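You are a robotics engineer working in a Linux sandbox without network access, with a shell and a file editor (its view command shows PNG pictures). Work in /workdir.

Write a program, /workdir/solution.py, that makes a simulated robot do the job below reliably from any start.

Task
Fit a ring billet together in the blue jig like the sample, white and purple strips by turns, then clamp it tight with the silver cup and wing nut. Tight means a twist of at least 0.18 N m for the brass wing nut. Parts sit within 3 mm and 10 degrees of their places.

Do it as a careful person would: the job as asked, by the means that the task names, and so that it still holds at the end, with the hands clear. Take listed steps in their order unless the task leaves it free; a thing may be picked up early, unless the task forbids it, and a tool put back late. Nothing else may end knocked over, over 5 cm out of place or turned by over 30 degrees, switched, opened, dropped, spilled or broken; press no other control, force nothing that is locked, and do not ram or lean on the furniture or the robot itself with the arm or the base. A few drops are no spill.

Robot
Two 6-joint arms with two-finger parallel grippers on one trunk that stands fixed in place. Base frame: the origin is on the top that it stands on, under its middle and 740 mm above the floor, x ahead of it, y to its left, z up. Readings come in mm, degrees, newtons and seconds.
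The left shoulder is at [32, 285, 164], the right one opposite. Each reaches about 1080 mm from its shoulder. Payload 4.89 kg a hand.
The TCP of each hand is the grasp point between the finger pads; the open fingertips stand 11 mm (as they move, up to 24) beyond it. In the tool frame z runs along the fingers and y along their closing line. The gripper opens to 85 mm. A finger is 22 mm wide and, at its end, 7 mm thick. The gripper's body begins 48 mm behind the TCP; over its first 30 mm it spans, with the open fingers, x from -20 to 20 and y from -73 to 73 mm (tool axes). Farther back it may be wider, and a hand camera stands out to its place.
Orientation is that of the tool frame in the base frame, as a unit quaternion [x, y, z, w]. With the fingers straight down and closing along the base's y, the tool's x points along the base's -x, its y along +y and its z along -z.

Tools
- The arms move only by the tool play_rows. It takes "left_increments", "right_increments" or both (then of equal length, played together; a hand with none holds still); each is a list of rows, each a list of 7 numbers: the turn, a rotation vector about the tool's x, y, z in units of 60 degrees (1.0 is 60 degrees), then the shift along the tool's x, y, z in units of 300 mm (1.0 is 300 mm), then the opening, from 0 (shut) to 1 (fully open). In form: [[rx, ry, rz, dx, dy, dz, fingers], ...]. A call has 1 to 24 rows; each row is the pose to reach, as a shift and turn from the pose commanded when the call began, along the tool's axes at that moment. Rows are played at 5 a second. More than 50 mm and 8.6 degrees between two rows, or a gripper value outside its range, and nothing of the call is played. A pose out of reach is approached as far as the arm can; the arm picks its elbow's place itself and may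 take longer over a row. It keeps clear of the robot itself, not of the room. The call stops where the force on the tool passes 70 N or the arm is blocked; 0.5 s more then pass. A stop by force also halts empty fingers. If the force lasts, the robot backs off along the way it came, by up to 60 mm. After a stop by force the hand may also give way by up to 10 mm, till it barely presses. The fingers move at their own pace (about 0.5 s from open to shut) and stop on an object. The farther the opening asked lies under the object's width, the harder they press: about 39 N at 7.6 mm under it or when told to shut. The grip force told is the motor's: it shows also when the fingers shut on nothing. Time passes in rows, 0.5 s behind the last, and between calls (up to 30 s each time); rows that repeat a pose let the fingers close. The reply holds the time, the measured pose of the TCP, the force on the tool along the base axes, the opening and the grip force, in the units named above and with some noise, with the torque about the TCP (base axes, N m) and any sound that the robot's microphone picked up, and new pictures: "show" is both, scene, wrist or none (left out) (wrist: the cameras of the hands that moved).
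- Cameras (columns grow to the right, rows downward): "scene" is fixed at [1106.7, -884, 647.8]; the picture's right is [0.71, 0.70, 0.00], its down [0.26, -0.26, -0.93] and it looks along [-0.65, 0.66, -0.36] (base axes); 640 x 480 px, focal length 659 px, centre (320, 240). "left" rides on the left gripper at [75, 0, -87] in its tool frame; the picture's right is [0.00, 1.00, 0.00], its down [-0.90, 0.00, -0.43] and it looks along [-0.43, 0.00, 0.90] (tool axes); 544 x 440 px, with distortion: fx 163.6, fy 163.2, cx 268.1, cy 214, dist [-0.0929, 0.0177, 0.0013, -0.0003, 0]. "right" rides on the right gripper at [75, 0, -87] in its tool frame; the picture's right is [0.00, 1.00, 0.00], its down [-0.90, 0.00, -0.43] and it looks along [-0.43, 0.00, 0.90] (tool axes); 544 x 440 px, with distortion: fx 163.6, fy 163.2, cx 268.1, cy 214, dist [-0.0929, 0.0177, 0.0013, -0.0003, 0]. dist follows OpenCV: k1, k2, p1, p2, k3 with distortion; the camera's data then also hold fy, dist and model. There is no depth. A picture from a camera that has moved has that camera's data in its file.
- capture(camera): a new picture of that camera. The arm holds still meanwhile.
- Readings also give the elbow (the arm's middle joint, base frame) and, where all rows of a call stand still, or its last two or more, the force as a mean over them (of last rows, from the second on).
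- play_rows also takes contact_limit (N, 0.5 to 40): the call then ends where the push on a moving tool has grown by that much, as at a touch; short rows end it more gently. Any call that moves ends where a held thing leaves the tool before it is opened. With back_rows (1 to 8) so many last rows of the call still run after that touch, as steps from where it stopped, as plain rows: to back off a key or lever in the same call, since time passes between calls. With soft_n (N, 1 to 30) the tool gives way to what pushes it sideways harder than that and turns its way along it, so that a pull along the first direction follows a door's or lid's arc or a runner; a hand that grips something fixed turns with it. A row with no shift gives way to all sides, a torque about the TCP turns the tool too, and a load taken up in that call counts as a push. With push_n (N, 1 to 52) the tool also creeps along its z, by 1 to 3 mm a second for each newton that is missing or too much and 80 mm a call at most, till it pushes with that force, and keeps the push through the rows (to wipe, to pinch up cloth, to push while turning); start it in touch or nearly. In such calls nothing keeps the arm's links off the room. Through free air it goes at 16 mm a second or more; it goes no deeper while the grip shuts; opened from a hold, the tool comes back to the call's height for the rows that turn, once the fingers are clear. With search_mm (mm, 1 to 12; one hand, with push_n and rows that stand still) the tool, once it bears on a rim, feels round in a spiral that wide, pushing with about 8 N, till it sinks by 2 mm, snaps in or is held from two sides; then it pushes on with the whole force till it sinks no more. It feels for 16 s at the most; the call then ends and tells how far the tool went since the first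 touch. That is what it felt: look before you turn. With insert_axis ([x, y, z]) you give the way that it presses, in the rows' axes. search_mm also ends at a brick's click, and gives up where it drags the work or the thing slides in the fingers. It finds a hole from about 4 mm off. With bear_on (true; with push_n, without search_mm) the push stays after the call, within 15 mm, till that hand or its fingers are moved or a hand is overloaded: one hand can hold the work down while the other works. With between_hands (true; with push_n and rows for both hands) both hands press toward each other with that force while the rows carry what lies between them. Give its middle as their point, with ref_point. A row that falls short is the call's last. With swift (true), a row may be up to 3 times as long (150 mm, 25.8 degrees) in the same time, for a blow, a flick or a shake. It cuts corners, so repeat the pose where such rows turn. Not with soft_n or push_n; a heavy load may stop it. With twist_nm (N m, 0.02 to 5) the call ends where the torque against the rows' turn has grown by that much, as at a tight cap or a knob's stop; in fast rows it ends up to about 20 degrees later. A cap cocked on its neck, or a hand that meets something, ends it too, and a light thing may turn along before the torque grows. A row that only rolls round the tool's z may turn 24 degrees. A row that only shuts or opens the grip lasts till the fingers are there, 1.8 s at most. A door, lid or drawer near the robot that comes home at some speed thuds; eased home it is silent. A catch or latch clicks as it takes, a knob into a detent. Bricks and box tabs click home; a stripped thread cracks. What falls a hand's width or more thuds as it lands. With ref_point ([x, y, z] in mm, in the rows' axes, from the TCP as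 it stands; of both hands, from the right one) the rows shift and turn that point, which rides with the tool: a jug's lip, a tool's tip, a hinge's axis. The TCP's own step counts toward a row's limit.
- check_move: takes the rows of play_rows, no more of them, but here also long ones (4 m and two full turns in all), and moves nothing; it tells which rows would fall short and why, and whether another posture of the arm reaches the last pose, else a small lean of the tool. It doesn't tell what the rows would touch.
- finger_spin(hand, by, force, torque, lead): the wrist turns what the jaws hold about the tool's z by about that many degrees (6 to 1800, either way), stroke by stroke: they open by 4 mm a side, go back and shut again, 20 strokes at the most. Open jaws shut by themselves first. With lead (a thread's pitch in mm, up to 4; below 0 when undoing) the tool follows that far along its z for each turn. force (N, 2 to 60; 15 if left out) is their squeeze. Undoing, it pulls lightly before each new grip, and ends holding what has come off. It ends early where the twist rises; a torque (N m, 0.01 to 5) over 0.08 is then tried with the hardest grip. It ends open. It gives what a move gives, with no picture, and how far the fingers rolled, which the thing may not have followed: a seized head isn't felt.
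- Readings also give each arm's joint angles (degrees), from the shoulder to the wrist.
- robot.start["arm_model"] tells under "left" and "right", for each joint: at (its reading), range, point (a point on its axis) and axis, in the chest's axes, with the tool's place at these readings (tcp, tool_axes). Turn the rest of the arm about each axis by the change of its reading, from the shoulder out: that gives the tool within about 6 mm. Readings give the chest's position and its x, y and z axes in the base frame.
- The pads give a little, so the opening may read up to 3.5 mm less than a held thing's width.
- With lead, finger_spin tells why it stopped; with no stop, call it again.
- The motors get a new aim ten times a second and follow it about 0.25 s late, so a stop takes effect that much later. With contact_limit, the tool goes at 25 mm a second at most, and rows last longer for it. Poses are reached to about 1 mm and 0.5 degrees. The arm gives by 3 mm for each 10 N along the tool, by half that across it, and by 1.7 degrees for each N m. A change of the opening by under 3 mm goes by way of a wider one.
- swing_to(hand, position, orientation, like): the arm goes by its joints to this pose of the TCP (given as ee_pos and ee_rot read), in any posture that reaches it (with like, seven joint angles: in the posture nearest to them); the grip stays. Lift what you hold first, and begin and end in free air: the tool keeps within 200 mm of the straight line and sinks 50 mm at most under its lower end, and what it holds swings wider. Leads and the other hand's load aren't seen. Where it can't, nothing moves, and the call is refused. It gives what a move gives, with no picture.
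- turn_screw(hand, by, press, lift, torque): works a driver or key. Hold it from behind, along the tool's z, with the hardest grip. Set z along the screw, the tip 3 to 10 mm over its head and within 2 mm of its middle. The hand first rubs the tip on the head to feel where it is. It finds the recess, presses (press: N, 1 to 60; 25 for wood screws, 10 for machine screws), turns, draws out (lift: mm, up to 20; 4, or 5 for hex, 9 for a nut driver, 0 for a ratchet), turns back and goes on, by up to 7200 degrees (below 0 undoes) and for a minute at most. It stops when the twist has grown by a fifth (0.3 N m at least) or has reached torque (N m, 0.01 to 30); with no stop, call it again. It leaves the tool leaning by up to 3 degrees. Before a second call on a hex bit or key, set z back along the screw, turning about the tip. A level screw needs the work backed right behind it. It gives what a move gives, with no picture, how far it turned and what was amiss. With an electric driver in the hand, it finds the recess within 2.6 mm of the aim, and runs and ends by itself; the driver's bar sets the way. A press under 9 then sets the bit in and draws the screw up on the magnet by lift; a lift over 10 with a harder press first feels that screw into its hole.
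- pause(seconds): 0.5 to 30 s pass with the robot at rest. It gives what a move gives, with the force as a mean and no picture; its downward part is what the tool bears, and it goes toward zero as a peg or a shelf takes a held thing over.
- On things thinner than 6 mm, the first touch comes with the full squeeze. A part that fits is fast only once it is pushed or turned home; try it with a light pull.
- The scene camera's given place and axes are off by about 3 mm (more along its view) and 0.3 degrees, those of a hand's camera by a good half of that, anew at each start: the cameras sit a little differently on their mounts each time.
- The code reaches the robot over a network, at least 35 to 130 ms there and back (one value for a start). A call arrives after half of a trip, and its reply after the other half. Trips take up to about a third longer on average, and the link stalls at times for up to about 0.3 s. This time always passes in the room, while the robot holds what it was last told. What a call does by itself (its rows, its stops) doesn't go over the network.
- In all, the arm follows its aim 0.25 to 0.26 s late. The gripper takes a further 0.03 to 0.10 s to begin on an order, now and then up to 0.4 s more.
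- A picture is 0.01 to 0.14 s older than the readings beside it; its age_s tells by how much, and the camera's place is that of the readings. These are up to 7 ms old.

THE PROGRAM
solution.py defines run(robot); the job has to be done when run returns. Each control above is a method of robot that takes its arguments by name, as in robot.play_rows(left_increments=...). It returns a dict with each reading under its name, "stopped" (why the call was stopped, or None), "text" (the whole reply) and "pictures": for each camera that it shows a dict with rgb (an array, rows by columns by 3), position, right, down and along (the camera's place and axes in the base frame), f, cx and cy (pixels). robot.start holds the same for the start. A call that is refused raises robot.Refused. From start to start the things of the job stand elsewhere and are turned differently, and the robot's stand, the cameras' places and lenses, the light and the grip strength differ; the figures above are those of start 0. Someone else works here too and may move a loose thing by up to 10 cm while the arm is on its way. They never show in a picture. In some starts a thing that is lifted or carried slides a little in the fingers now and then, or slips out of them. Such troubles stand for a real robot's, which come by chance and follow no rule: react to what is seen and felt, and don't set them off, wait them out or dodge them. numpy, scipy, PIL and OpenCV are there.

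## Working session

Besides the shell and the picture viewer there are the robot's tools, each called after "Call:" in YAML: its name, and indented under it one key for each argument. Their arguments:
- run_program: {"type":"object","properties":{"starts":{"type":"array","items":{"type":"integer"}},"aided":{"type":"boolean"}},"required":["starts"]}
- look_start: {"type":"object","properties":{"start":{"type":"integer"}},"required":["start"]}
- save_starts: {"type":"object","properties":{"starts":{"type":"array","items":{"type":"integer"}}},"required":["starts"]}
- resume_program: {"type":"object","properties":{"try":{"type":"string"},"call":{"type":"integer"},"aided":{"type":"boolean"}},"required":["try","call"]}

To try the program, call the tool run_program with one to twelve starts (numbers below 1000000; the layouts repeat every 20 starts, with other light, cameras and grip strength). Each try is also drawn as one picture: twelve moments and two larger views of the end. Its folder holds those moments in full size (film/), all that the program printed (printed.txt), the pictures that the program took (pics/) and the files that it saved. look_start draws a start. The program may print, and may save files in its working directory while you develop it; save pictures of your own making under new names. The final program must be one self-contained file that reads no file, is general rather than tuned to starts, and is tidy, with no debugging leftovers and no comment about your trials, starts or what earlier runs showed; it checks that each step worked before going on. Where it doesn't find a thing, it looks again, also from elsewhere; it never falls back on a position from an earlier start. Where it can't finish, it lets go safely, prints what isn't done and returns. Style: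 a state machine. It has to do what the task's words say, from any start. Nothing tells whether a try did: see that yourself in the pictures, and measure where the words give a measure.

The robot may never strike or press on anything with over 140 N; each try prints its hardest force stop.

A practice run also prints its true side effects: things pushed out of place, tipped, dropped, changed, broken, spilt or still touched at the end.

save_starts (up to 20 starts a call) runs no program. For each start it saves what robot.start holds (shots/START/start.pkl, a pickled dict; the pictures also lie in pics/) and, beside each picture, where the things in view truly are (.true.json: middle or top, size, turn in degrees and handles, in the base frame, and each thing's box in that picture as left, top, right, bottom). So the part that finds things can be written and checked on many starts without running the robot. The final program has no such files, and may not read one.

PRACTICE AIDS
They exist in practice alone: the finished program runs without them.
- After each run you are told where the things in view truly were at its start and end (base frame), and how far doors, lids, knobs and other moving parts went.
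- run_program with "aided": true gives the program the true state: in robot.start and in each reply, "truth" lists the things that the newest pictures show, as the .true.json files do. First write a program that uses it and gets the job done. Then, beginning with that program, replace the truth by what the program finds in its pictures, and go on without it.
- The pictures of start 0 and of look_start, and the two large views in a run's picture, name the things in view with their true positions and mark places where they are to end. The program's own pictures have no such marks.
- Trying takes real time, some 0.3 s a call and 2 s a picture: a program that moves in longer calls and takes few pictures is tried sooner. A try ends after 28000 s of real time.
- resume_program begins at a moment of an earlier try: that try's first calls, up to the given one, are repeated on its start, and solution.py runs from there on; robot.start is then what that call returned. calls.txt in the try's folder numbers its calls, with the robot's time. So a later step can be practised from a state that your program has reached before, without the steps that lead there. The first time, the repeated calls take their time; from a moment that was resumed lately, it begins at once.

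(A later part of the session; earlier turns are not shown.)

```bash
cd /workdir && ls && wc -l src/*.py dev/*.py && cat mk.sh && ls runs/011_start41 runs/011_start41/* | head -60
```

```text
dev
mk.sh
pics
runs
shots
solution.py
src
start0
v
    97 src/a_head.py
   105 src/b_shape.py
   172 src/c_things.py
   337 src/d_see.py
   126 src/e_bench.py
   136 src/f_arm.py
   154 src/g_plan.py
   393 src/h_job.py
    45 dev/base.py
    30 dev/e1.py
    28 dev/e2.py
    36 dev/e3.py
    41 dev/e4.py
    20 dev/e5.py
    10 dev/e6.py
    27 dev/e7.py
    32 dev/e8.py
     9 dev/ed.py
    64 dev/hook.py
    37 dev/lib.py
    26 dev/lib0.py
    14 dev/sheet0.py
    36 dev/show.py
    12 dev/t1.py
    23 dev/t10.py
    19 dev/t11.py
    36 dev/t2.py
    12 dev/t3.py
    41 dev/t4.py
    24 dev/t5.py
    15 dev/t6.py
    15 dev/t7.py
    13 dev/t8.py
    10 dev/t9.py
  2195 total
#!/bin/bash
# mk.sh [dev [extra.py]] : build solution.py
cd /workdir; cat src/*.py > solution.py
[ "$1" = dev ] && cat dev/hook.py $2 >> solution.py
python3 -m py_compile solution.py && wc -l solution.py; rm -rf __pycache__
runs/011_start41/calls.txt
runs/011_start41/film.png
runs/011_start41/log.txt
runs/011_start41/printed.txt
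runs/011_start41/rec.pkl
runs/011_start41/solution.py

runs/011_start41:
calls.txt
film
film.png
log.txt
pics
printed.txt
rec.pkl
solution.py

runs/011_start41/film:
00_0s.png
01_24s.png
02_55s.png
03_70s.png
04_87s.png
05_101s.png
06_120s.png
07_144s.png
08_161s.png
09_182s.png
10_207s.png
11_224s.png

runs/011_start41/pics:
000_left.json
000_left.png
000_right.json
000_right.png
000_scene.json
000_scene.png
003_left.json
003_left.png
006_left.json
006_left.png
008_left.json
008_left.png
010_left.json
010_left.png
013_left.json
013_left.png
016_right.json
016_right.png
019_right.json
019_right.png
021_right.json
021_right.png
023_right.json
023_right.png
026_right.json
026_right.png
027_scene.json
027_scene.png
```

```bash
cd /workdir && cat src/a_head.py src/b_shape.py src/c_things.py
```

```text
"""Fit a ring billet together in its jig and clamp it with the cup and the wing nut.

Every part is found by fitting a model of its edges to camera pictures.  Lengths are in mm, angles
in degrees, and a pose is a 4 x 4 matrix in the base frame unless its name says otherwise.
"""
from dataclasses import dataclass
from enum import Enum, auto
from functools import cached_property, lru_cache
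from itertools import product
from typing import Callable

import cv2
import numpy as np
from scipy import ndimage
from scipy.spatial import ConvexHull
from scipy.spatial.transform import Rotation

X, Y, Z = np.eye(3)
HANDS = ("left", "right")
SURE = 0.2  # the likeness from which a thing counts as seen


# ---------------------------------------------------------------------------------------------
# Poses
# ---------------------------------------------------------------------------------------------

def pose_of(position=(0, 0, 0), axes=np.eye(3)):
    pose = np.eye(4)
    pose[:3, :3], pose[:3, 3] = axes, position
    return pose


def shift(x=0.0, y=0.0, z=0.0):
    return pose_of((x, y, z))


def turn(axis, angle=1.0):
    return pose_of(axes=cv2.Rodrigues(np.radians(np.asarray(axis, float) * angle))[0])


def inverse(pose):
    return pose_of(-pose[:3, :3].T @ pose[:3, 3], pose[:3, :3].T)


def apply(pose, points):
    return np.asarray(points, float) @ pose[:3, :3].T + pose[:3, 3]


def nudge(pose, step):
    """The pose shifted by step[:3] and turned by step[3:], both along its own axes."""
    return pose @ pose_of(step[:3]) @ turn(step[3:])


def turn_of(pose):
    return Rotation.from_matrix(pose[:3, :3]).as_rotvec(degrees=True)


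def unit(vectors):
    return vectors / (np.linalg.norm(vectors, axis=-1, keepdims=True) + 1e-12)


def angle_between(a, b):
    return float(np.degrees(np.arccos(np.clip(unit(a) @ unit(b), -1, 1))))


def tilt_of(pose):
    return angle_between(pose[:3, 2], Z)


def heading(vector):
    return float(np.degrees(np.arctan2(vector[1], vector[0])))


def wrap(angle, period=360.0):
    return (angle + period / 2) % period - period / 2


def distance(a, b):
    return float(np.linalg.norm(a[:3, 3] - b[:3, 3]))


def turn_between(a, b):
    return float(np.linalg.norm(turn_of(inverse(a) @ b)))


def about(pivot, angle):
    """The motion that turns things round the pivot's z."""
    return pivot @ turn(Z, angle) @ inverse(pivot)


def line(start, end, step, turn_step=8.0):
    """Evenly spaced poses on the straight way from start (left out) to end."""
    way = inverse(start) @ end
    count = int(np.ceil(max(distance(start, end) / step, turn_between(start, end) / turn_step, 1)))
    return [nudge(start, np.r_[way[:3, 3], turn_of(way)] * (i + 1) / count) for i in range(count)]


# ---------------------------------------------------------------------------------------------
# Shapes
# ---------------------------------------------------------------------------------------------

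def box(xs, ys, zs):
    return np.array(list(product(xs, ys, zs)), float)


def circle(radius, z, sides=32):
    angles = np.arange(sides) * 2 * np.pi / sides
    return np.c_[radius * np.cos(angles), radius * np.sin(angles), np.full(sides, z)]


def lathe(*profile, sides=32):
    return np.vstack([circle(radius, z, sides) for radius, z in profile])


class Shape:
    """A union of convex solids, with rings (radius, z, facing) marked on its end faces."""

    def __init__(self, solids, rings=(), spacing=1.5):
        self.solids, self.rings, self.spacing = solids, rings, spacing
        self.hulls = [ConvexHull(corners) for corners in solids]
        planes = [np.unique(hull.equations.round(6), axis=0) for hull in self.hulls]
        self.planes = np.vstack(planes)
        self.firsts = np.cumsum([0] + [len(p) for p in planes[:-1]])
        self.corners = np.vstack(solids)
        self.middle = (self.corners.min(0) + self.corners.max(0)) / 2
        self.radius = np.linalg.norm(self.corners - self.middle, axis=1).max()

    @cached_property
    def edges(self):
        """Points along all edges, with their direction and the normals of the two faces there."""
        lines = []
        for hull in self.hulls:
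            for face, k in product(range(len(hull.simplices)), range(3)):
                other = hull.neighbors[face, k]
                one, two = hull.equations[[face, other], :3]
                if other > face and one @ two < 0.9999:
                    lines.append((*hull.points[np.delete(hull.simplices[face], k)], one, two))
        for radius, z, facing in self.rings:
            rim = circle(radius, z, max(16, int(2 * np.pi * radius / self.spacing)))
            lines += [(a, b, facing * Z, 0 * Z) for a, b in zip(rim, np.roll(rim, 1, 0))]
        samples = []
        for a, b, one, two in lines:
            count = max(1, round(np.linalg.norm(b - a) / self.spacing))
            samples += [(a + (b - a) * (i + 0.5) / count, unit(b - a), one, two) for i in range(count)]
        points, along, one, two = np.array(samples).transpose(1, 0, 2)
        exposed = self.gap(points + 0.2 * unit(one + two)) > 0.03
        return points[exposed], along[exposed], one[exposed], two[exposed]

    @cached_property
    def inside(self):
        """Some points spread through the shape."""
        points = np.random.default_rng(0).uniform(self.corners.min(0), self.corners.max(0), (1500, 3))
        return points[self.gap(points) < -0.3][:200]

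    def gap(self, points):
        """A lower bound of the points' distance from the shape; negative inside."""
        heights = points @ self.planes[:, :3].T + self.planes[:, 3]
        return np.maximum.reduceat(heights, self.firsts, axis=1).min(1)

    def hides(self, points, eye, grow=-0.1):
        """Whether the shape lies between each point and the eye."""
        heights = points @ self.planes[:, :3].T + self.planes[:, 3] - grow
        slopes = (eye - points) @ self.planes[:, :3].T + 1e-9
        cuts = -heights / slopes
        enter = np.maximum.reduceat(np.where(slopes < 0, cuts, 0), self.firsts, axis=1)
        leave = np.minimum.reduceat(np.where(slopes > 0, cuts, 1), self.firsts, axis=1)
        return (np.maximum(enter, 0) < np.minimum(leave, 1)).any(1)

    def outline(self, eye):
        """Points and directions of the edges seen from the eye: silhouettes and sharp creases."""
        points, along, one, two = self.edges
        sight = eye - points
        front_one, front_two = (one * sight).sum(1) > 0, (two * sight).sum(1) > 0
        drawn = (front_one != front_two) | (front_one & ((one * two).sum(1) < 0.5))
        points, along = points[drawn], along[drawn]
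        seen = ~self.hides(points, eye)
        return points[seen], along[seen]

    def bottom(self, pose):
        return float(apply(pose, self.corners)[:, 2].min())


def clearance(shape, pose, bodies, enough=10.0):
    """The gap between the shape and the bench or the nearest of the bodies, each a (shape, pose)."""
    corners = apply(pose, shape.corners)
    low, high = corners.min(0) - enough, corners.max(0) + enough
    gap = min(corners[:, 2].min(), enough)
    for body, place in bodies:
        points = apply(place, body.edges[0])
        if gap < -enough or (points.min(0) > high).any() or (points.max(0) < low).any():
            continue
        points = points[((points > low) & (points < high)).all(1)]
        gap = min(gap, body.gap(apply(inverse(place), corners)).min(),
                  shape.gap(apply(inverse(pose), points[::len(points) // 400 + 1])).min(initial=enough))
    return gap


def within(points, span, margin=0.0):
    lows, highs = np.transpose(span)
    return ((points[..., :2] > lows - margin) & (points[..., :2] < highs + margin)).all(-1)


# ---------------------------------------------------------------------------------------------
# The things of the job.  A part's origin is the middle of its foot, and its z is its axis.
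# ---------------------------------------------------------------------------------------------

# In the board's frame:
BOARD_TOP, RACK_TOP = 9.0, 31.0
BOARD_SPAN, RACK_SPAN = ((-85, 85), (-240, 240)), ((-52, 42), (-228, -92))
BENCH_SPAN, WALL_X = ((-330, 212), (-560, 520)), -582
RACK_HOLES = list(product((22, -32), (-115, -160, -205)))
SAMPLE_PLACE = (-50, 200, BOARD_TOP)

# Above the jig's foot:
DISC_TOP, COLLAR_TOP, CORE_TOP, CUP_SEAT, NUT_SEAT, STUD_TOP = 16.0, 46.0, 76.0, 82.0, 97.0, 110.0

DISC_RADIUS, SLOT_RADIUS, CORE_LENGTH, STRIP_LENGTH, THREAD_PITCH = 58.0, 14.4, 60.0, 74.0, 1.25

WING = np.array([(r, y, z) for r, z in ((7, 3.8), (19.5, 9.2), (20.7, 18), (19, 20), (13, 20), (7, 11.5))
                 for y in (-1.7, 1.7)])
TOOTH = np.array([(x, side * y, z) for x, y in ((10.1, 0.9), (17.3, 5.0), (17.9, 1.7))
                  for side in (-1, 1) for z in (0.4, CORE_LENGTH - 0.4)])

BOARD = Shape([box(*BOARD_SPAN, (0, BOARD_TOP)), box(*RACK_SPAN, (BOARD_TOP, RACK_TOP))], spacing=5)
MAST = Shape([lathe((54, 0), (54, 85), sides=12), box((-115, 80), (-28, 28), (80, 110)),
              np.vstack([box((x - 20, x + 20), (-20, 20), [z]) for x, z in ((-10, 100), (-120, 600))])], spacing=10)
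SAMPLE = Shape([lathe((19, 0), (19, STRIP_LENGTH), sides=16)], spacing=5)
JIG = Shape([lathe((56.5, 0), (DISC_RADIUS, 1.5), (DISC_RADIUS, DISC_TOP - 1.5), (56.5, DISC_TOP), sides=64),
             lathe((24, DISC_TOP), (24, COLLAR_TOP), sides=40),
             lathe((5, DISC_TOP), (5, CORE_TOP), sides=16),
             lathe((3.9, CORE_TOP), (3.9, STUD_TOP - 0.8), (3.1, STUD_TOP), sides=16)], spacing=3)
DISC = Shape([lathe((DISC_RADIUS, 0), (DISC_RADIUS, DISC_TOP), sides=24)], spacing=5)
POST = Shape([lathe((radius, DISC_TOP), (radius, top), sides=16)
              for radius, top in ((24.2, COLLAR_TOP), (4.1, STUD_TOP))], spacing=5)
CORE = Shape([lathe((10.3, 0), (10.3, CORE_LENGTH), sides=36)]
             + [apply(turn(Z, angle), TOOTH) for angle in range(30, 360, 60)],
             rings=[(5.8, 0, -1), (5.8, CORE_LENGTH, 1)], spacing=2)
STRIP = Shape([box((-3.8, 3.8), (-3.8, 3.8), (0, STRIP_LENGTH))])
CUP = Shape([lathe((23.8, 0), (23.8, 14), (22.8, 15), sides=48)],
            rings=[(4.6, 15, 1), (22.8, 15, 1), (19.5, 0, -1)])
NUT = Shape([lathe((8, 0), (8, 12)), WING, WING * (-1, 1, 1)], rings=[(4.3, 0, -1), (4.3, 12, 1)])


def ramp(values, zero, one):
    return np.clip((values - zero) / (one - zero), 0, 1)


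# A tint tells from 0 to 1 how well each pixel of a view suits a material.
def blue(view):
    return ramp(view.cool - view.red, 0.45, 0.62)


def plywood(view):
    return ramp(view.red, 0.02, -0.1) * ramp(view.cool, 0.3, 0.2) * ramp(view.light, -0.1, 0.15)


def black(view):
    sheen = ramp(view.light, 0.2, -0.2) * ramp(view.cool - view.red, 0.2, 0.4)
    return view.odd * np.maximum(ramp(view.light, -0.6, -1.0), sheen)


def silver(view):
    return view.odd * ramp(view.cool, 0.06, 0.2) * ramp(view.red, -0.02, -0.12) * ramp(view.light, -1.0, -0.6)


def brass(view):
    glint = ramp(view.red, -0.03, -0.12) * ramp(view.cool - 0.2 * view.light, 0.2, 0.1)
    return view.odd * np.maximum(ramp(view.cool, 0.03, -0.1), glint) * ramp(view.light, -1.5, -1.0)


def purple(view):
    return view.odd * ramp(view.cool + view.red, 0.3, 0.55) * ramp(view.red, -0.1, 0.05)


def white(view):
    return view.odd * ramp(view.red + 0.1 * view.light, 0.06, -0.02) * ramp(view.cool, 0.3, 0.2) * ramp(view.light, -1.3, -0.9)


def spun(lies, period, step):
    return [turn(Z, angle) @ lie for lie in lies for angle in range(0, period, step)]


def across(radius, z, step):
    """Pairs of opposite points round a part's axis."""
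    return [apply(spin, [(0, -radius, z), (0, radius, z)]) for spin in spun(UPRIGHT, 180, step)]


@dataclass(eq=False)
class Kind:
    name: str
    shape: Shape
    tint: Callable
    rests: list         # the ways in which it can lie
    pinches: list       # pairs of points at which the pads can hold it to fit it
    spare_pinches: list  # further pairs, good only for moving it to a better place
    lays: list          # the ways in which it can be put down there, best first
    ends: list          # the turns end for end that leave it as it was
    entry: float        # its foot's height over the jig's foot where it meets the work
    seat: float         # that height once it is home
    fall: float         # how far it may be left to slide home by itself


def strip_kind(name, tint):
    return Kind(name, STRIP, tint,
                rests=(spun(UPRIGHT, 90, 15) + spun([turn(X, 90)], 180, 4)
                       + spun([turn(X, tilt) for tilt in (82, 73, 62, 48, 30, 15)], 360, 6)),
                pinches=across(3.8, STRIP_LENGTH - 11, 90),
                spare_pinches=across(3.8, STRIP_LENGTH / 2, 90) + [np.array([0 * Z, STRIP_LENGTH * Z])],
                lays=[turn(axis, 90) for axis in (X, -X, Y, -Y)],
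                ends=UPRIGHT + [shift(z=STRIP_LENGTH) @ turn(X, 180)], entry=CORE_TOP, seat=DISC_TOP, fall=30)


UPRIGHT = [np.eye(4)]
WHITE_STRIP, PURPLE_STRIP = strip_kind("white strip", white), strip_kind("purple strip", purple)
BLACK_CORE = Kind("core", CORE, black,
                  rests=spun(UPRIGHT, 60, 10) + spun([turn(Y, 90)], 180, 6) + spun([turn(Y, 76), turn(Y, 55)], 360, 12),
                  pinches=across(17.5, CORE_LENGTH - 14, 30), spare_pinches=[np.array([0 * Z, CORE_LENGTH * Z])],
                  lays=UPRIGHT + [turn(Y, 90) @ spin for spin in spun(UPRIGHT, 360, 60)],
                  ends=UPRIGHT + [shift(z=CORE_LENGTH) @ turn(X, 180)], entry=STUD_TOP, seat=DISC_TOP, fall=14)
SILVER_CUP = Kind("cup", CUP, silver,
                  rests=(UPRIGHT + [turn(X, 180)] + spun([turn(X, tilt) for tilt in (20, 40, 140, 160)], 360, 30)
                         + spun([turn(X, 90)], 360, 12)),
                  pinches=across(23.8, 11.5, 15), spare_pinches=across(23.8, 5, 30),
                  lays=UPRIGHT + [turn(X, tilt) @ spin for tilt in (35, 58) for spin in spun(UPRIGHT, 360, 30)],
                  ends=UPRIGHT, entry=STUD_TOP - 8, seat=CUP_SEAT, fall=4)
WING_NUT = Kind("wing nut", NUT, brass,
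                rests=(spun(UPRIGHT, 180, 10) + spun([turn(axis, 17) for axis in (X, Y, X + Y, X - Y)], 360, 12)
                       + spun([turn(X, 128)] + [turn(X, 90) @ turn(Z, roll) for roll in (-18, 18)], 360, 10)),
                pinches=across(8, 10.5, 180), spare_pinches=[np.array([(-20.6, 0, 16.5), (20.6, 0, 16.5)])],
                lays=[turn(X, tilt) for tilt in (0, 12, -12, 24, -24, 80, -80)],
                ends=UPRIGHT, entry=STUD_TOP, seat=STUD_TOP - 5, fall=1)


@dataclass(eq=False)
class Part:
    kind: Kind
    pose: np.ndarray = None     # None while its place is unknown
    racked: bool = False
    fitted: bool = False
    setbacks: int = 0


def fingertip(opening):
    """How far the fingertips stand beyond the TCP; they swing on links 57 mm long."""
    return float(np.sqrt(57.15 ** 2 - (opening / 2 - 5.6) ** 2) - 32.75)


def finger_solids(opening, margin=0.0):
    """The pads, the fingers' backs, their linkages and the palm, in the tool frame."""
    half, tip = opening / 2, fingertip(opening)
    pad = np.vstack([box((-x, x), (half, half + 7 + margin), [tip - back])
                     for x, back in ((7, 0), (9.8, 1.2), (11, 4), (11, 38))])
    back = box((-7.5, 7.5), (half + 6, half + 13 + margin), (tip - 38, tip - 7 + margin))
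    linkage = np.vstack([box((-14, 14), (half, half + 18), [tip - 38]),
                         box((-19, 19), (half + 1, half + 32), [tip - 47]),
                         box((-20, 20), (5, 70), [-80]),
                         box((-15, 15), [66 + half / 5], [-55])]) + (0, margin, 2 * margin)
    return ([solid * (1, side, 1) for solid in (pad, back, linkage) for side in (-1, 1)]
            + [np.vstack([box((-20, 20), (-20, 20), [-48]), box((-20, 20), (-42, 42), (-78, -100))])])


@lru_cache(maxsize=None)
def finger_shape(opening):
    return Shape(finger_solids(opening))


@lru_cache(maxsize=None)
def hand_shape(*openings):
    """The room that the hand needs at these openings, with its camera and its wrist."""
    return Shape([solid for opening in openings for solid in finger_solids(opening, margin=1.2)]
                 + [box((0, 104), (-22, 22), (-129, -78)), box((-62, 0), (-28, 28), (-125, -79)),
                    lathe((44, -92), (44, -290), sides=12)])
```

```bash
cd /workdir && cat src/d_see.py
```

```text
# ---------------------------------------------------------------------------------------------
# Seeing
# ---------------------------------------------------------------------------------------------

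def sample(image, pixels, method=cv2.INTER_LINEAR):
    pixels = np.asarray(pixels, np.float32)
    if pixels.size == 0:
        return np.zeros(pixels.shape[:-1] + image.shape[2:], np.float32)
    values = cv2.remap(image, pixels.reshape(len(pixels), -1, 2), None, method)
    return values.reshape(pixels.shape[:-1] + image.shape[2:])


def grid(xs, ys, z):
    return np.stack(np.meshgrid(xs, ys, [z], indexing="ij"), -1)[:, :, 0].astype(float)


def camera_pose(picture):
    axes = Rotation.from_matrix(np.c_[picture["right"], picture["down"], picture["along"]])
    return pose_of(picture["position"], axes.as_matrix())


class Camera:
    """A camera's pose on its carrier, which is a tool or the base; calibration improves it."""

    def __init__(self, picture, carrier):
        self.mount = inverse(carrier) @ camera_pose(picture)


class View:
    """A picture, with the pose of its camera's carrier and the hands that can show in it."""

    def __init__(self, picture, camera, carrier, hands, floor_under):
        self.camera, self.carrier, self.hands, self.floor_under = camera, carrier, hands, floor_under
        self.tints = {}
        self.focal = np.array([picture["f"], picture.get("fy", picture["f"])])
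        self.centre = np.array([picture["cx"], picture["cy"]]) - 0.5
        self.distortion = np.asarray(picture.get("dist", np.zeros(5)), float)
        self.image = cv2.GaussianBlur(np.asarray(picture["rgb"], np.float32), (0, 0), 0.6)

    @property
    def pose(self):
        return self.carrier @ self.camera.mount

    def pixels(self, local):
        x, y = np.clip(local[..., :2] / np.maximum(local[..., 2:], 1.0), -5, 5).T
        k1, k2, p1, p2, k3 = self.distortion
        r = x * x + y * y
        gain = 1 + r * (k1 + r * (k2 + r * k3))
        bent = np.array([x * gain + 2 * p1 * x * y + p2 * (r + 2 * x * x),
                         y * gain + 2 * p2 * x * y + p1 * (r + 2 * y * y)])
        return bent.T * self.focal + self.centre

    def project(self, points):
        return self.pixels(apply(inverse(self.pose), points))

    def frames(self, pixels):
        return ((pixels > 4) & (pixels < np.array(self.image.shape[1::-1]) - 5)).all(-1)

    def sees(self, points, bodies):
        seen = self.frames(self.project(points))
        for shape, pose in bodies:
            back = inverse(pose)
            seen &= ~shape.hides(apply(back, points), apply(back, self.pose[:3, 3]), grow=-0.6)
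        return seen

    def outline(self, shape, pose, bodies):
        """The shape's edges that neither the bodies nor the hands hide, in its own frame."""
        points, along = shape.outline(apply(inverse(pose), self.pose[:3, 3]))
        seen = self.sees(apply(pose, points), bodies + self.hands)
        return points[seen], along[seen]

    def trace(self, points, along, local_pose):
        """The pixels of edge points and the edges' normals there."""
        pixels = self.pixels(apply(local_pose, points))
        return pixels, unit(self.pixels(apply(local_pose, points + 0.1 * along)) - pixels)[:, ::-1] * (1, -1)

    def cover(self, bodies, grow=0):
        mask = np.zeros(self.image.shape[:2], np.uint8)
        for shape, pose in bodies:
            for corners in shape.solids:
                hull = cv2.convexHull(self.project(apply(pose, corners)).round().astype(np.int32))
                cv2.fillConvexPoly(mask, hull, 1)
        return cv2.dilate(mask, np.ones((2 * grow + 1,) * 2, np.uint8))

    @cached_property
    def wood(self):
        """The bench's colour in this picture, which stands for the light and the colour cast."""
        pixels = self.project(grid(np.arange(100, 440, 15), np.arange(-520, 520, 15), 0)).reshape(-1, 2)
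        pixels = pixels[self.frames(pixels)]
        colours = sample(self.image, pixels[sample(self.cover(self.hands, 3), pixels) == 0]) + 4
        colours = colours[colours[:, 1] > 0.6 * np.median(colours[:, 1])]
        redness = colours[:, 0] / colours[:, 1]
        return np.median(colours[redness >= np.percentile(redness, 35)], axis=0)

    @cached_property
    def tones(self):
        """Log ratios against the wood: of the lightness, of red to green and of blue to green."""
        red, green, cool = np.log((self.image + 4) / self.wood).transpose(2, 0, 1)
        return np.dstack([(red + green) / 2, red - green, cool - green]).astype(np.float32)

    light = property(lambda self: self.tones[..., 0])
    red = property(lambda self: self.tones[..., 1])
    cool = property(lambda self: self.tones[..., 2])

    @cached_property
    def odd(self):
        """How much each pixel differs from the surface that would show there, from 0 to 1."""
        rows, columns = np.indices(self.image.shape[:2], np.float32)
        bent = (np.dstack([columns, rows]) - self.centre) / self.focal
        plane = cv2.undistortPoints(bent.reshape(-1, 1, 2), np.eye(3), self.distortion).reshape(bent.shape)
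        rays, eye = np.dstack([plane, np.ones_like(rows)]) @ self.pose[:3, :3].T, self.pose[:3, 3]
        rays /= np.minimum(rays[..., 2:], -0.01)
        surface = np.zeros(rows.shape, np.uint8)
        for level in (1, 5, BOARD_TOP, 10, 17, BOARD_TOP + DISC_TOP, RACK_TOP):
            floor = self.floor_under(eye + (level - eye[2]) * rays)
            surface = np.where(floor >= level, floor + (floor > level), surface).astype(np.uint8)
        rest = self.tones * (60, 170, 130)
        for label in np.unique(surface)[1:]:
            beside = (cv2.dilate(np.uint8(surface == label), np.ones((41, 41))) > 0) & (surface < label)
            rest[surface == label] += np.median(rest[beside], axis=0) - np.median(rest[surface == label], axis=0)
        rest = np.clip(rest + 128, 0, 255).astype(np.uint8)
        odd = ramp(np.linalg.norm(cv2.absdiff(rest, cv2.medianBlur(rest, 71)), axis=2), 9, 22).astype(np.float32)
        rims = cv2.morphologyEx(surface, cv2.MORPH_GRADIENT, np.ones((3, 3))) > 0
        return np.where(rims, cv2.morphologyEx(odd, cv2.MORPH_OPEN, np.ones((5, 5))), odd)

    def tinted(self, tint):
        if tint not in self.tints:
            self.tints[tint] = tint(self)
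        return self.tints[tint]

    @cached_property
    def contrast(self):
        """The step from pixel to pixel that counts as half an edge."""
        return 0.07 * float(self.wood[1])

    @cached_property
    def grain(self):
        """Edge strength from 0 to 1, as a vector at twice the angle of the edge's normal."""
        dx, dy = (cv2.Scharr(self.image, -1, *order, scale=1 / 32) for order in ((1, 0), (0, 1)))
        xx, yy, xy = (dx * dx).sum(2), (dy * dy).sum(2), (dx * dy).sum(2)
        field = np.dstack([xx - yy, 2 * xy]) / (xx + yy + self.contrast ** 2)[..., None]
        return cv2.GaussianBlur(field, (0, 0), 0.6)

    def find_edges(self, pixels, normals, reach):
        """The offset of the likeliest edge along each normal, and its strength from 0 to 1."""
        steps = np.arange(-reach - 1, reach + 1.1, 0.5)
        profile = sample(self.image, pixels[:, None] + steps[:, None] * normals[:, None], cv2.INTER_CUBIC)
        slope = np.linalg.norm(profile[:, 2:] - profile[:, :-2], axis=2)
        steps, before, peak, after = steps[2:-2], slope[:, :-2], slope[:, 1:-1], slope[:, 2:]
        strength = ((peak >= before) & (peak >= after)) * peak / (peak + 2 * self.contrast)
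        best = np.arange(len(pixels)), np.argmax(strength * np.exp(-0.5 * (steps / reach) ** 2), axis=1)
        bend = np.minimum(before - 2 * peak + after, -1e-6)[best]
        offsets = steps[best[1]] + 0.5 * np.clip(0.5 * (before - after)[best] / bend, -0.5, 0.5)
        agreement = (sample(self.grain, pixels + offsets[:, None] * normals) * doubled(normals)).sum(1)
        return offsets, np.sqrt(strength[best] * np.clip(agreement, 0, 1))


def doubled(normals):
    return np.c_[normals[:, 0] ** 2 - normals[:, 1] ** 2, 2 * normals[:, 0] * normals[:, 1]]


def adjust(sightings, spreads, reaches):
    """The unknowns that lay model edges best on picture edges, within the spreads expected.

    A sighting is a view, a function that gives the edges in it, and a function that gives their
    pose in the camera's frame; both functions take the unknowns.
    """
    spreads = np.maximum(spreads, 1e-4)
    unknowns = np.zeros(len(spreads))
    for reach in reaches:
        misses, weights, slopes = [], [], []
        for view, edges_at, pose_at in sightings:
            points, along = edges_at(unknowns)
            pixels, normals = view.trace(points, along, pose_at(unknowns))
            offsets, strengths = view.find_edges(pixels, normals, reach)
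            moved = [view.pixels(apply(pose_at(unknowns + step), points)) for step in np.eye(len(spreads)) * 0.01]
            slopes.append(((np.array(moved) - pixels) * normals).sum(2).T / 0.01)
            misses.append(offsets)
            weights.append(strengths ** 2)
        misses, weights, slopes = np.concatenate(misses), np.concatenate(weights), np.vstack(slopes)
        step = np.zeros(len(spreads))
        for scale in (1.0, 0.5, 0.25, 0.2, 0.2):
            weighted = slopes.T * weights / (1 + ((misses - slopes @ step) / (scale * reach)) ** 2)
            step = np.linalg.solve(weighted @ slopes + np.diag(spreads ** -2.0),
                                   weighted @ misses - unknowns / spreads ** 2)
        unknowns = unknowns + step
    return unknowns


SLIDING, TUMBLING = (3, 3, 0, 0, 0, 10), (3, 3, 3, 10, 10, 10)


def fit(shape, pose, views, bodies, spreads, reaches=(3, 2, 2, 1.5), axes=np.eye(3)):
    """The pose near the given one that fits the views; spreads are shifts and turns along axes."""
    pivot = pose_of(apply(pose, shape.middle), axes)
    from_pivot = inverse(pivot) @ pose

    def moved(step):
        return nudge(pivot, step) @ from_pivot

    return moved(adjust([(view,
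                          lambda step, view=view: view.outline(shape, moved(step), bodies),
                          lambda step, back=inverse(view.pose): back @ moved(step))
                         for view in views], spreads, reaches))


def support(shape, pose, views, bodies):
    """How well the views bear out the shape's edges at this pose, from 0 to 1."""
    total, count = 0.0, 20
    for view in views:
        pixels, normals = view.trace(*view.outline(shape, pose, bodies), inverse(view.pose) @ pose)
        offsets, strengths = view.find_edges(pixels, normals, 1.5)
        total += (strengths * np.exp(-0.5 * (offsets / 0.7) ** 2)).sum()
        count += len(offsets)
    return total / count


def tint_share(tint, shape, pose, views, bodies):
    """The share of the shape's picture that has the tint."""
    total, count = 0.0, 5
    for view in views:
        points = apply(pose, shape.inside)
        values = sample(view.tinted(tint), view.project(points[view.sees(points, bodies + view.hands)]))
        total += values.sum()
        count += len(values)
    return total / count


def likeness(kind, pose, views, bodies):
    """How much the views look like such a part at this pose, by its edges and its colour."""
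    share = tint_share(kind.tint, kind.shape, pose, views, bodies)
    return support(kind.shape, pose, views, bodies) * ramp(share, 0.05, 0.5)


def scan(shape, poses, shifts, views, bodies):
    """The poses, each moved by the shift that suits it best, the likeliest first."""
    guesses = []
    for pose in poses:
        scores, count = np.zeros(len(shifts)), 10
        centre = apply(pose, shape.middle)
        for view in views:
            points, along = view.outline(shape, pose, bodies)
            thinned = np.linspace(0, len(points) - 1, min(len(points), 100)).astype(int)
            pixels, normals = view.trace(points[thinned], along[thinned], inverse(view.pose) @ pose)
            slides = view.project(centre + shifts) - view.project(centre)
            scores += sample(view.grain, slides[:, None] + pixels).reshape(len(shifts), -1) @ doubled(normals).ravel()
            count += len(pixels)
        guesses.append((scores.max() / count, shift(*shifts[scores.argmax()]) @ pose))
    return [pose for _, pose in sorted(guesses, key=lambda guess: -guess[0])]


def locate(kind, spot, floors, views, bodies, reach, tries):
    """The likeness and the pose of the part that best fits within reach of the spot."""
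    steps = np.arange(-reach, reach + 1, 1.5)
    shifts = np.array(list(product(steps, steps, np.subtract(floors, max(floors)))))
    rests = [shift(*(spot - apply(rest, kind.shape.middle))[:2], max(floors) - kind.shape.bottom(rest)) @ rest
             for rest in kind.rests]
    found = []
    for guess in scan(kind.shape, rests, shifts, views, bodies)[:tries]:
        resting = fit(kind.shape, guess, views, bodies, SLIDING)
        leaning = fit(kind.shape, resting, views, bodies, TUMBLING)
        for pose, trust in ((resting, 1.0), (leaning, 0.88)):
            room = ramp(clearance(kind.shape, pose, bodies), -6, -2)
            found.append((trust * room * likeness(kind, pose, views, bodies), pose))
    return max(found, key=lambda entry: entry[0])


def locate_held(kind, pose, tool, views, bodies):
    """The likeness and the pose of a held part, which may have slid and swung between the pads."""
    pinch = tool @ shift(z=14) @ turn(X, 90)
    swings = [about(pinch, angle) @ pose for angle in range(-36, 37, 3)]
    slides = np.array(list(product(np.arange(-9, 10, 1.5), [0], np.arange(-6, 16, 1.5)))) @ tool[:3, :3].T
    found = []
    for guess, slack, trust in [(pose, 0.4, 1.0)] + [(guess, 3, 0.9) for guess in scan(kind.shape, swings, slides, views, bodies)[:3]]:
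        guess = fit(kind.shape, guess, views, bodies, (slack, 0.3, slack, 0.4, 2 * slack, 2), axes=tool[:3, :3])
        found.append((trust * likeness(kind, guess, views, bodies), guess))
    return max(found, key=lambda entry: entry[0])


def plan_map(views, tint, points, bodies=()):
    """The mean of a tint at a grid of points, over the views in which nothing hides them."""
    total, count = 0.0, 0
    for view in views:
        pixels = view.project(points)
        seen = view.frames(pixels) & (sample(view.cover([*bodies, *view.hands], 2), pixels) == 0)
        total, count = total + seen * sample(view.tinted(tint), pixels), count + seen
    return (total / np.maximum(count, min(len(views), 2))).astype(np.float32)


def find_jig(views):
    points = grid(np.arange(40, 620, 2), np.arange(-520, 520, 2), BOARD_TOP + DISC_TOP)
    radii = np.linalg.norm(grid(np.arange(-70, 71, 2), np.arange(-70, 71, 2), 0), axis=2)
    ring = 1.0 * ((radii > 30) & (radii < DISC_RADIUS)) - 1.0 * ((radii > 62) & (radii < 70))
    scores = cv2.filter2D(plan_map(views, blue, points), -1, ring / (ring > 0).sum())
    if scores.max() < 0.25:
        return None
    x, y, _ = points.reshape(-1, 3)[scores.argmax()]
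    poses = [fit(JIG, shift(x, y, z), views, [], (5, 5, 0, 0, 0, 0), (6, 4, 3, 2)) for z in (BOARD_TOP,)]
    return max(poses, key=lambda pose: support(JIG, pose, views, []))


def find_board(views):
    points = grid(np.arange(0, 640, 4), np.arange(-560, 560, 4), BOARD_TOP)
    layout = plan_map(views, lambda view: plywood(view) + blue(view) - 0.5, points)
    around = grid(np.arange(-280, 281, 4), np.arange(-280, 281, 4), 0)
    guesses = []
    for angle in range(0, 360, 3):
        local = apply(turn(Z, -angle), around)
        pattern = 2.0 * (within(local, BOARD_SPAN) & ~within(local, RACK_SPAN)) - within(local, BOARD_SPAN, 24)
        scores = cv2.filter2D(layout, -1, pattern / np.abs(pattern).sum(), borderType=cv2.BORDER_CONSTANT)
        guesses.append((scores.max(), angle, *points.reshape(-1, 3)[scores.argmax(), :2]))
    score, angle, x, y = max(guesses)
    if score < 0.15:
        return None
    return fit(BOARD, shift(x, y) @ turn(Z, angle), views, [], (8, 8, 0, 0, 0, 2), (6, 4, 3, 2))


def calibrate(views, board, jig):
    """Correct the cameras' mounts from their views of the board and the jig; returns both poses."""
    cameras = list(dict.fromkeys(view.camera for view in views))

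    def sighting(view, shape, pose, bodies, first):
        edges, own = view.outline(shape, pose, bodies), 12 + 6 * cameras.index(view.camera)
        return view, lambda _: edges, lambda x: inverse(nudge(view.pose, x[own:own + 6])) @ nudge(pose, x[first:first + 6])

    for reaches in ((7, 5, 4, 3), (3, 2, 2, 1.5, 1.5)):
        standing = [(DISC, jig), (POST, jig), (SAMPLE, board @ shift(*SAMPLE_PLACE))]
        sightings = [sighting(view, BOARD, board, standing, 0) for view in views]
        sightings += [sighting(view, JIG, jig, [(BOARD, board)], 6) for view in views]
        spreads = (5, 5, 0, 0, 0, 1) + (5, 5, 0, 0, 0, 0) + (3, 3, 3, 0.5, 0.5, 0.5) * len(cameras)
        steps = adjust(sightings, spreads, reaches).reshape(-1, 6)
        board, jig = nudge(board, steps[0]), nudge(jig, steps[1])
        for camera, step in zip(cameras, steps[2:]):
            camera.mount = nudge(camera.mount, step)
    return board, jig
```

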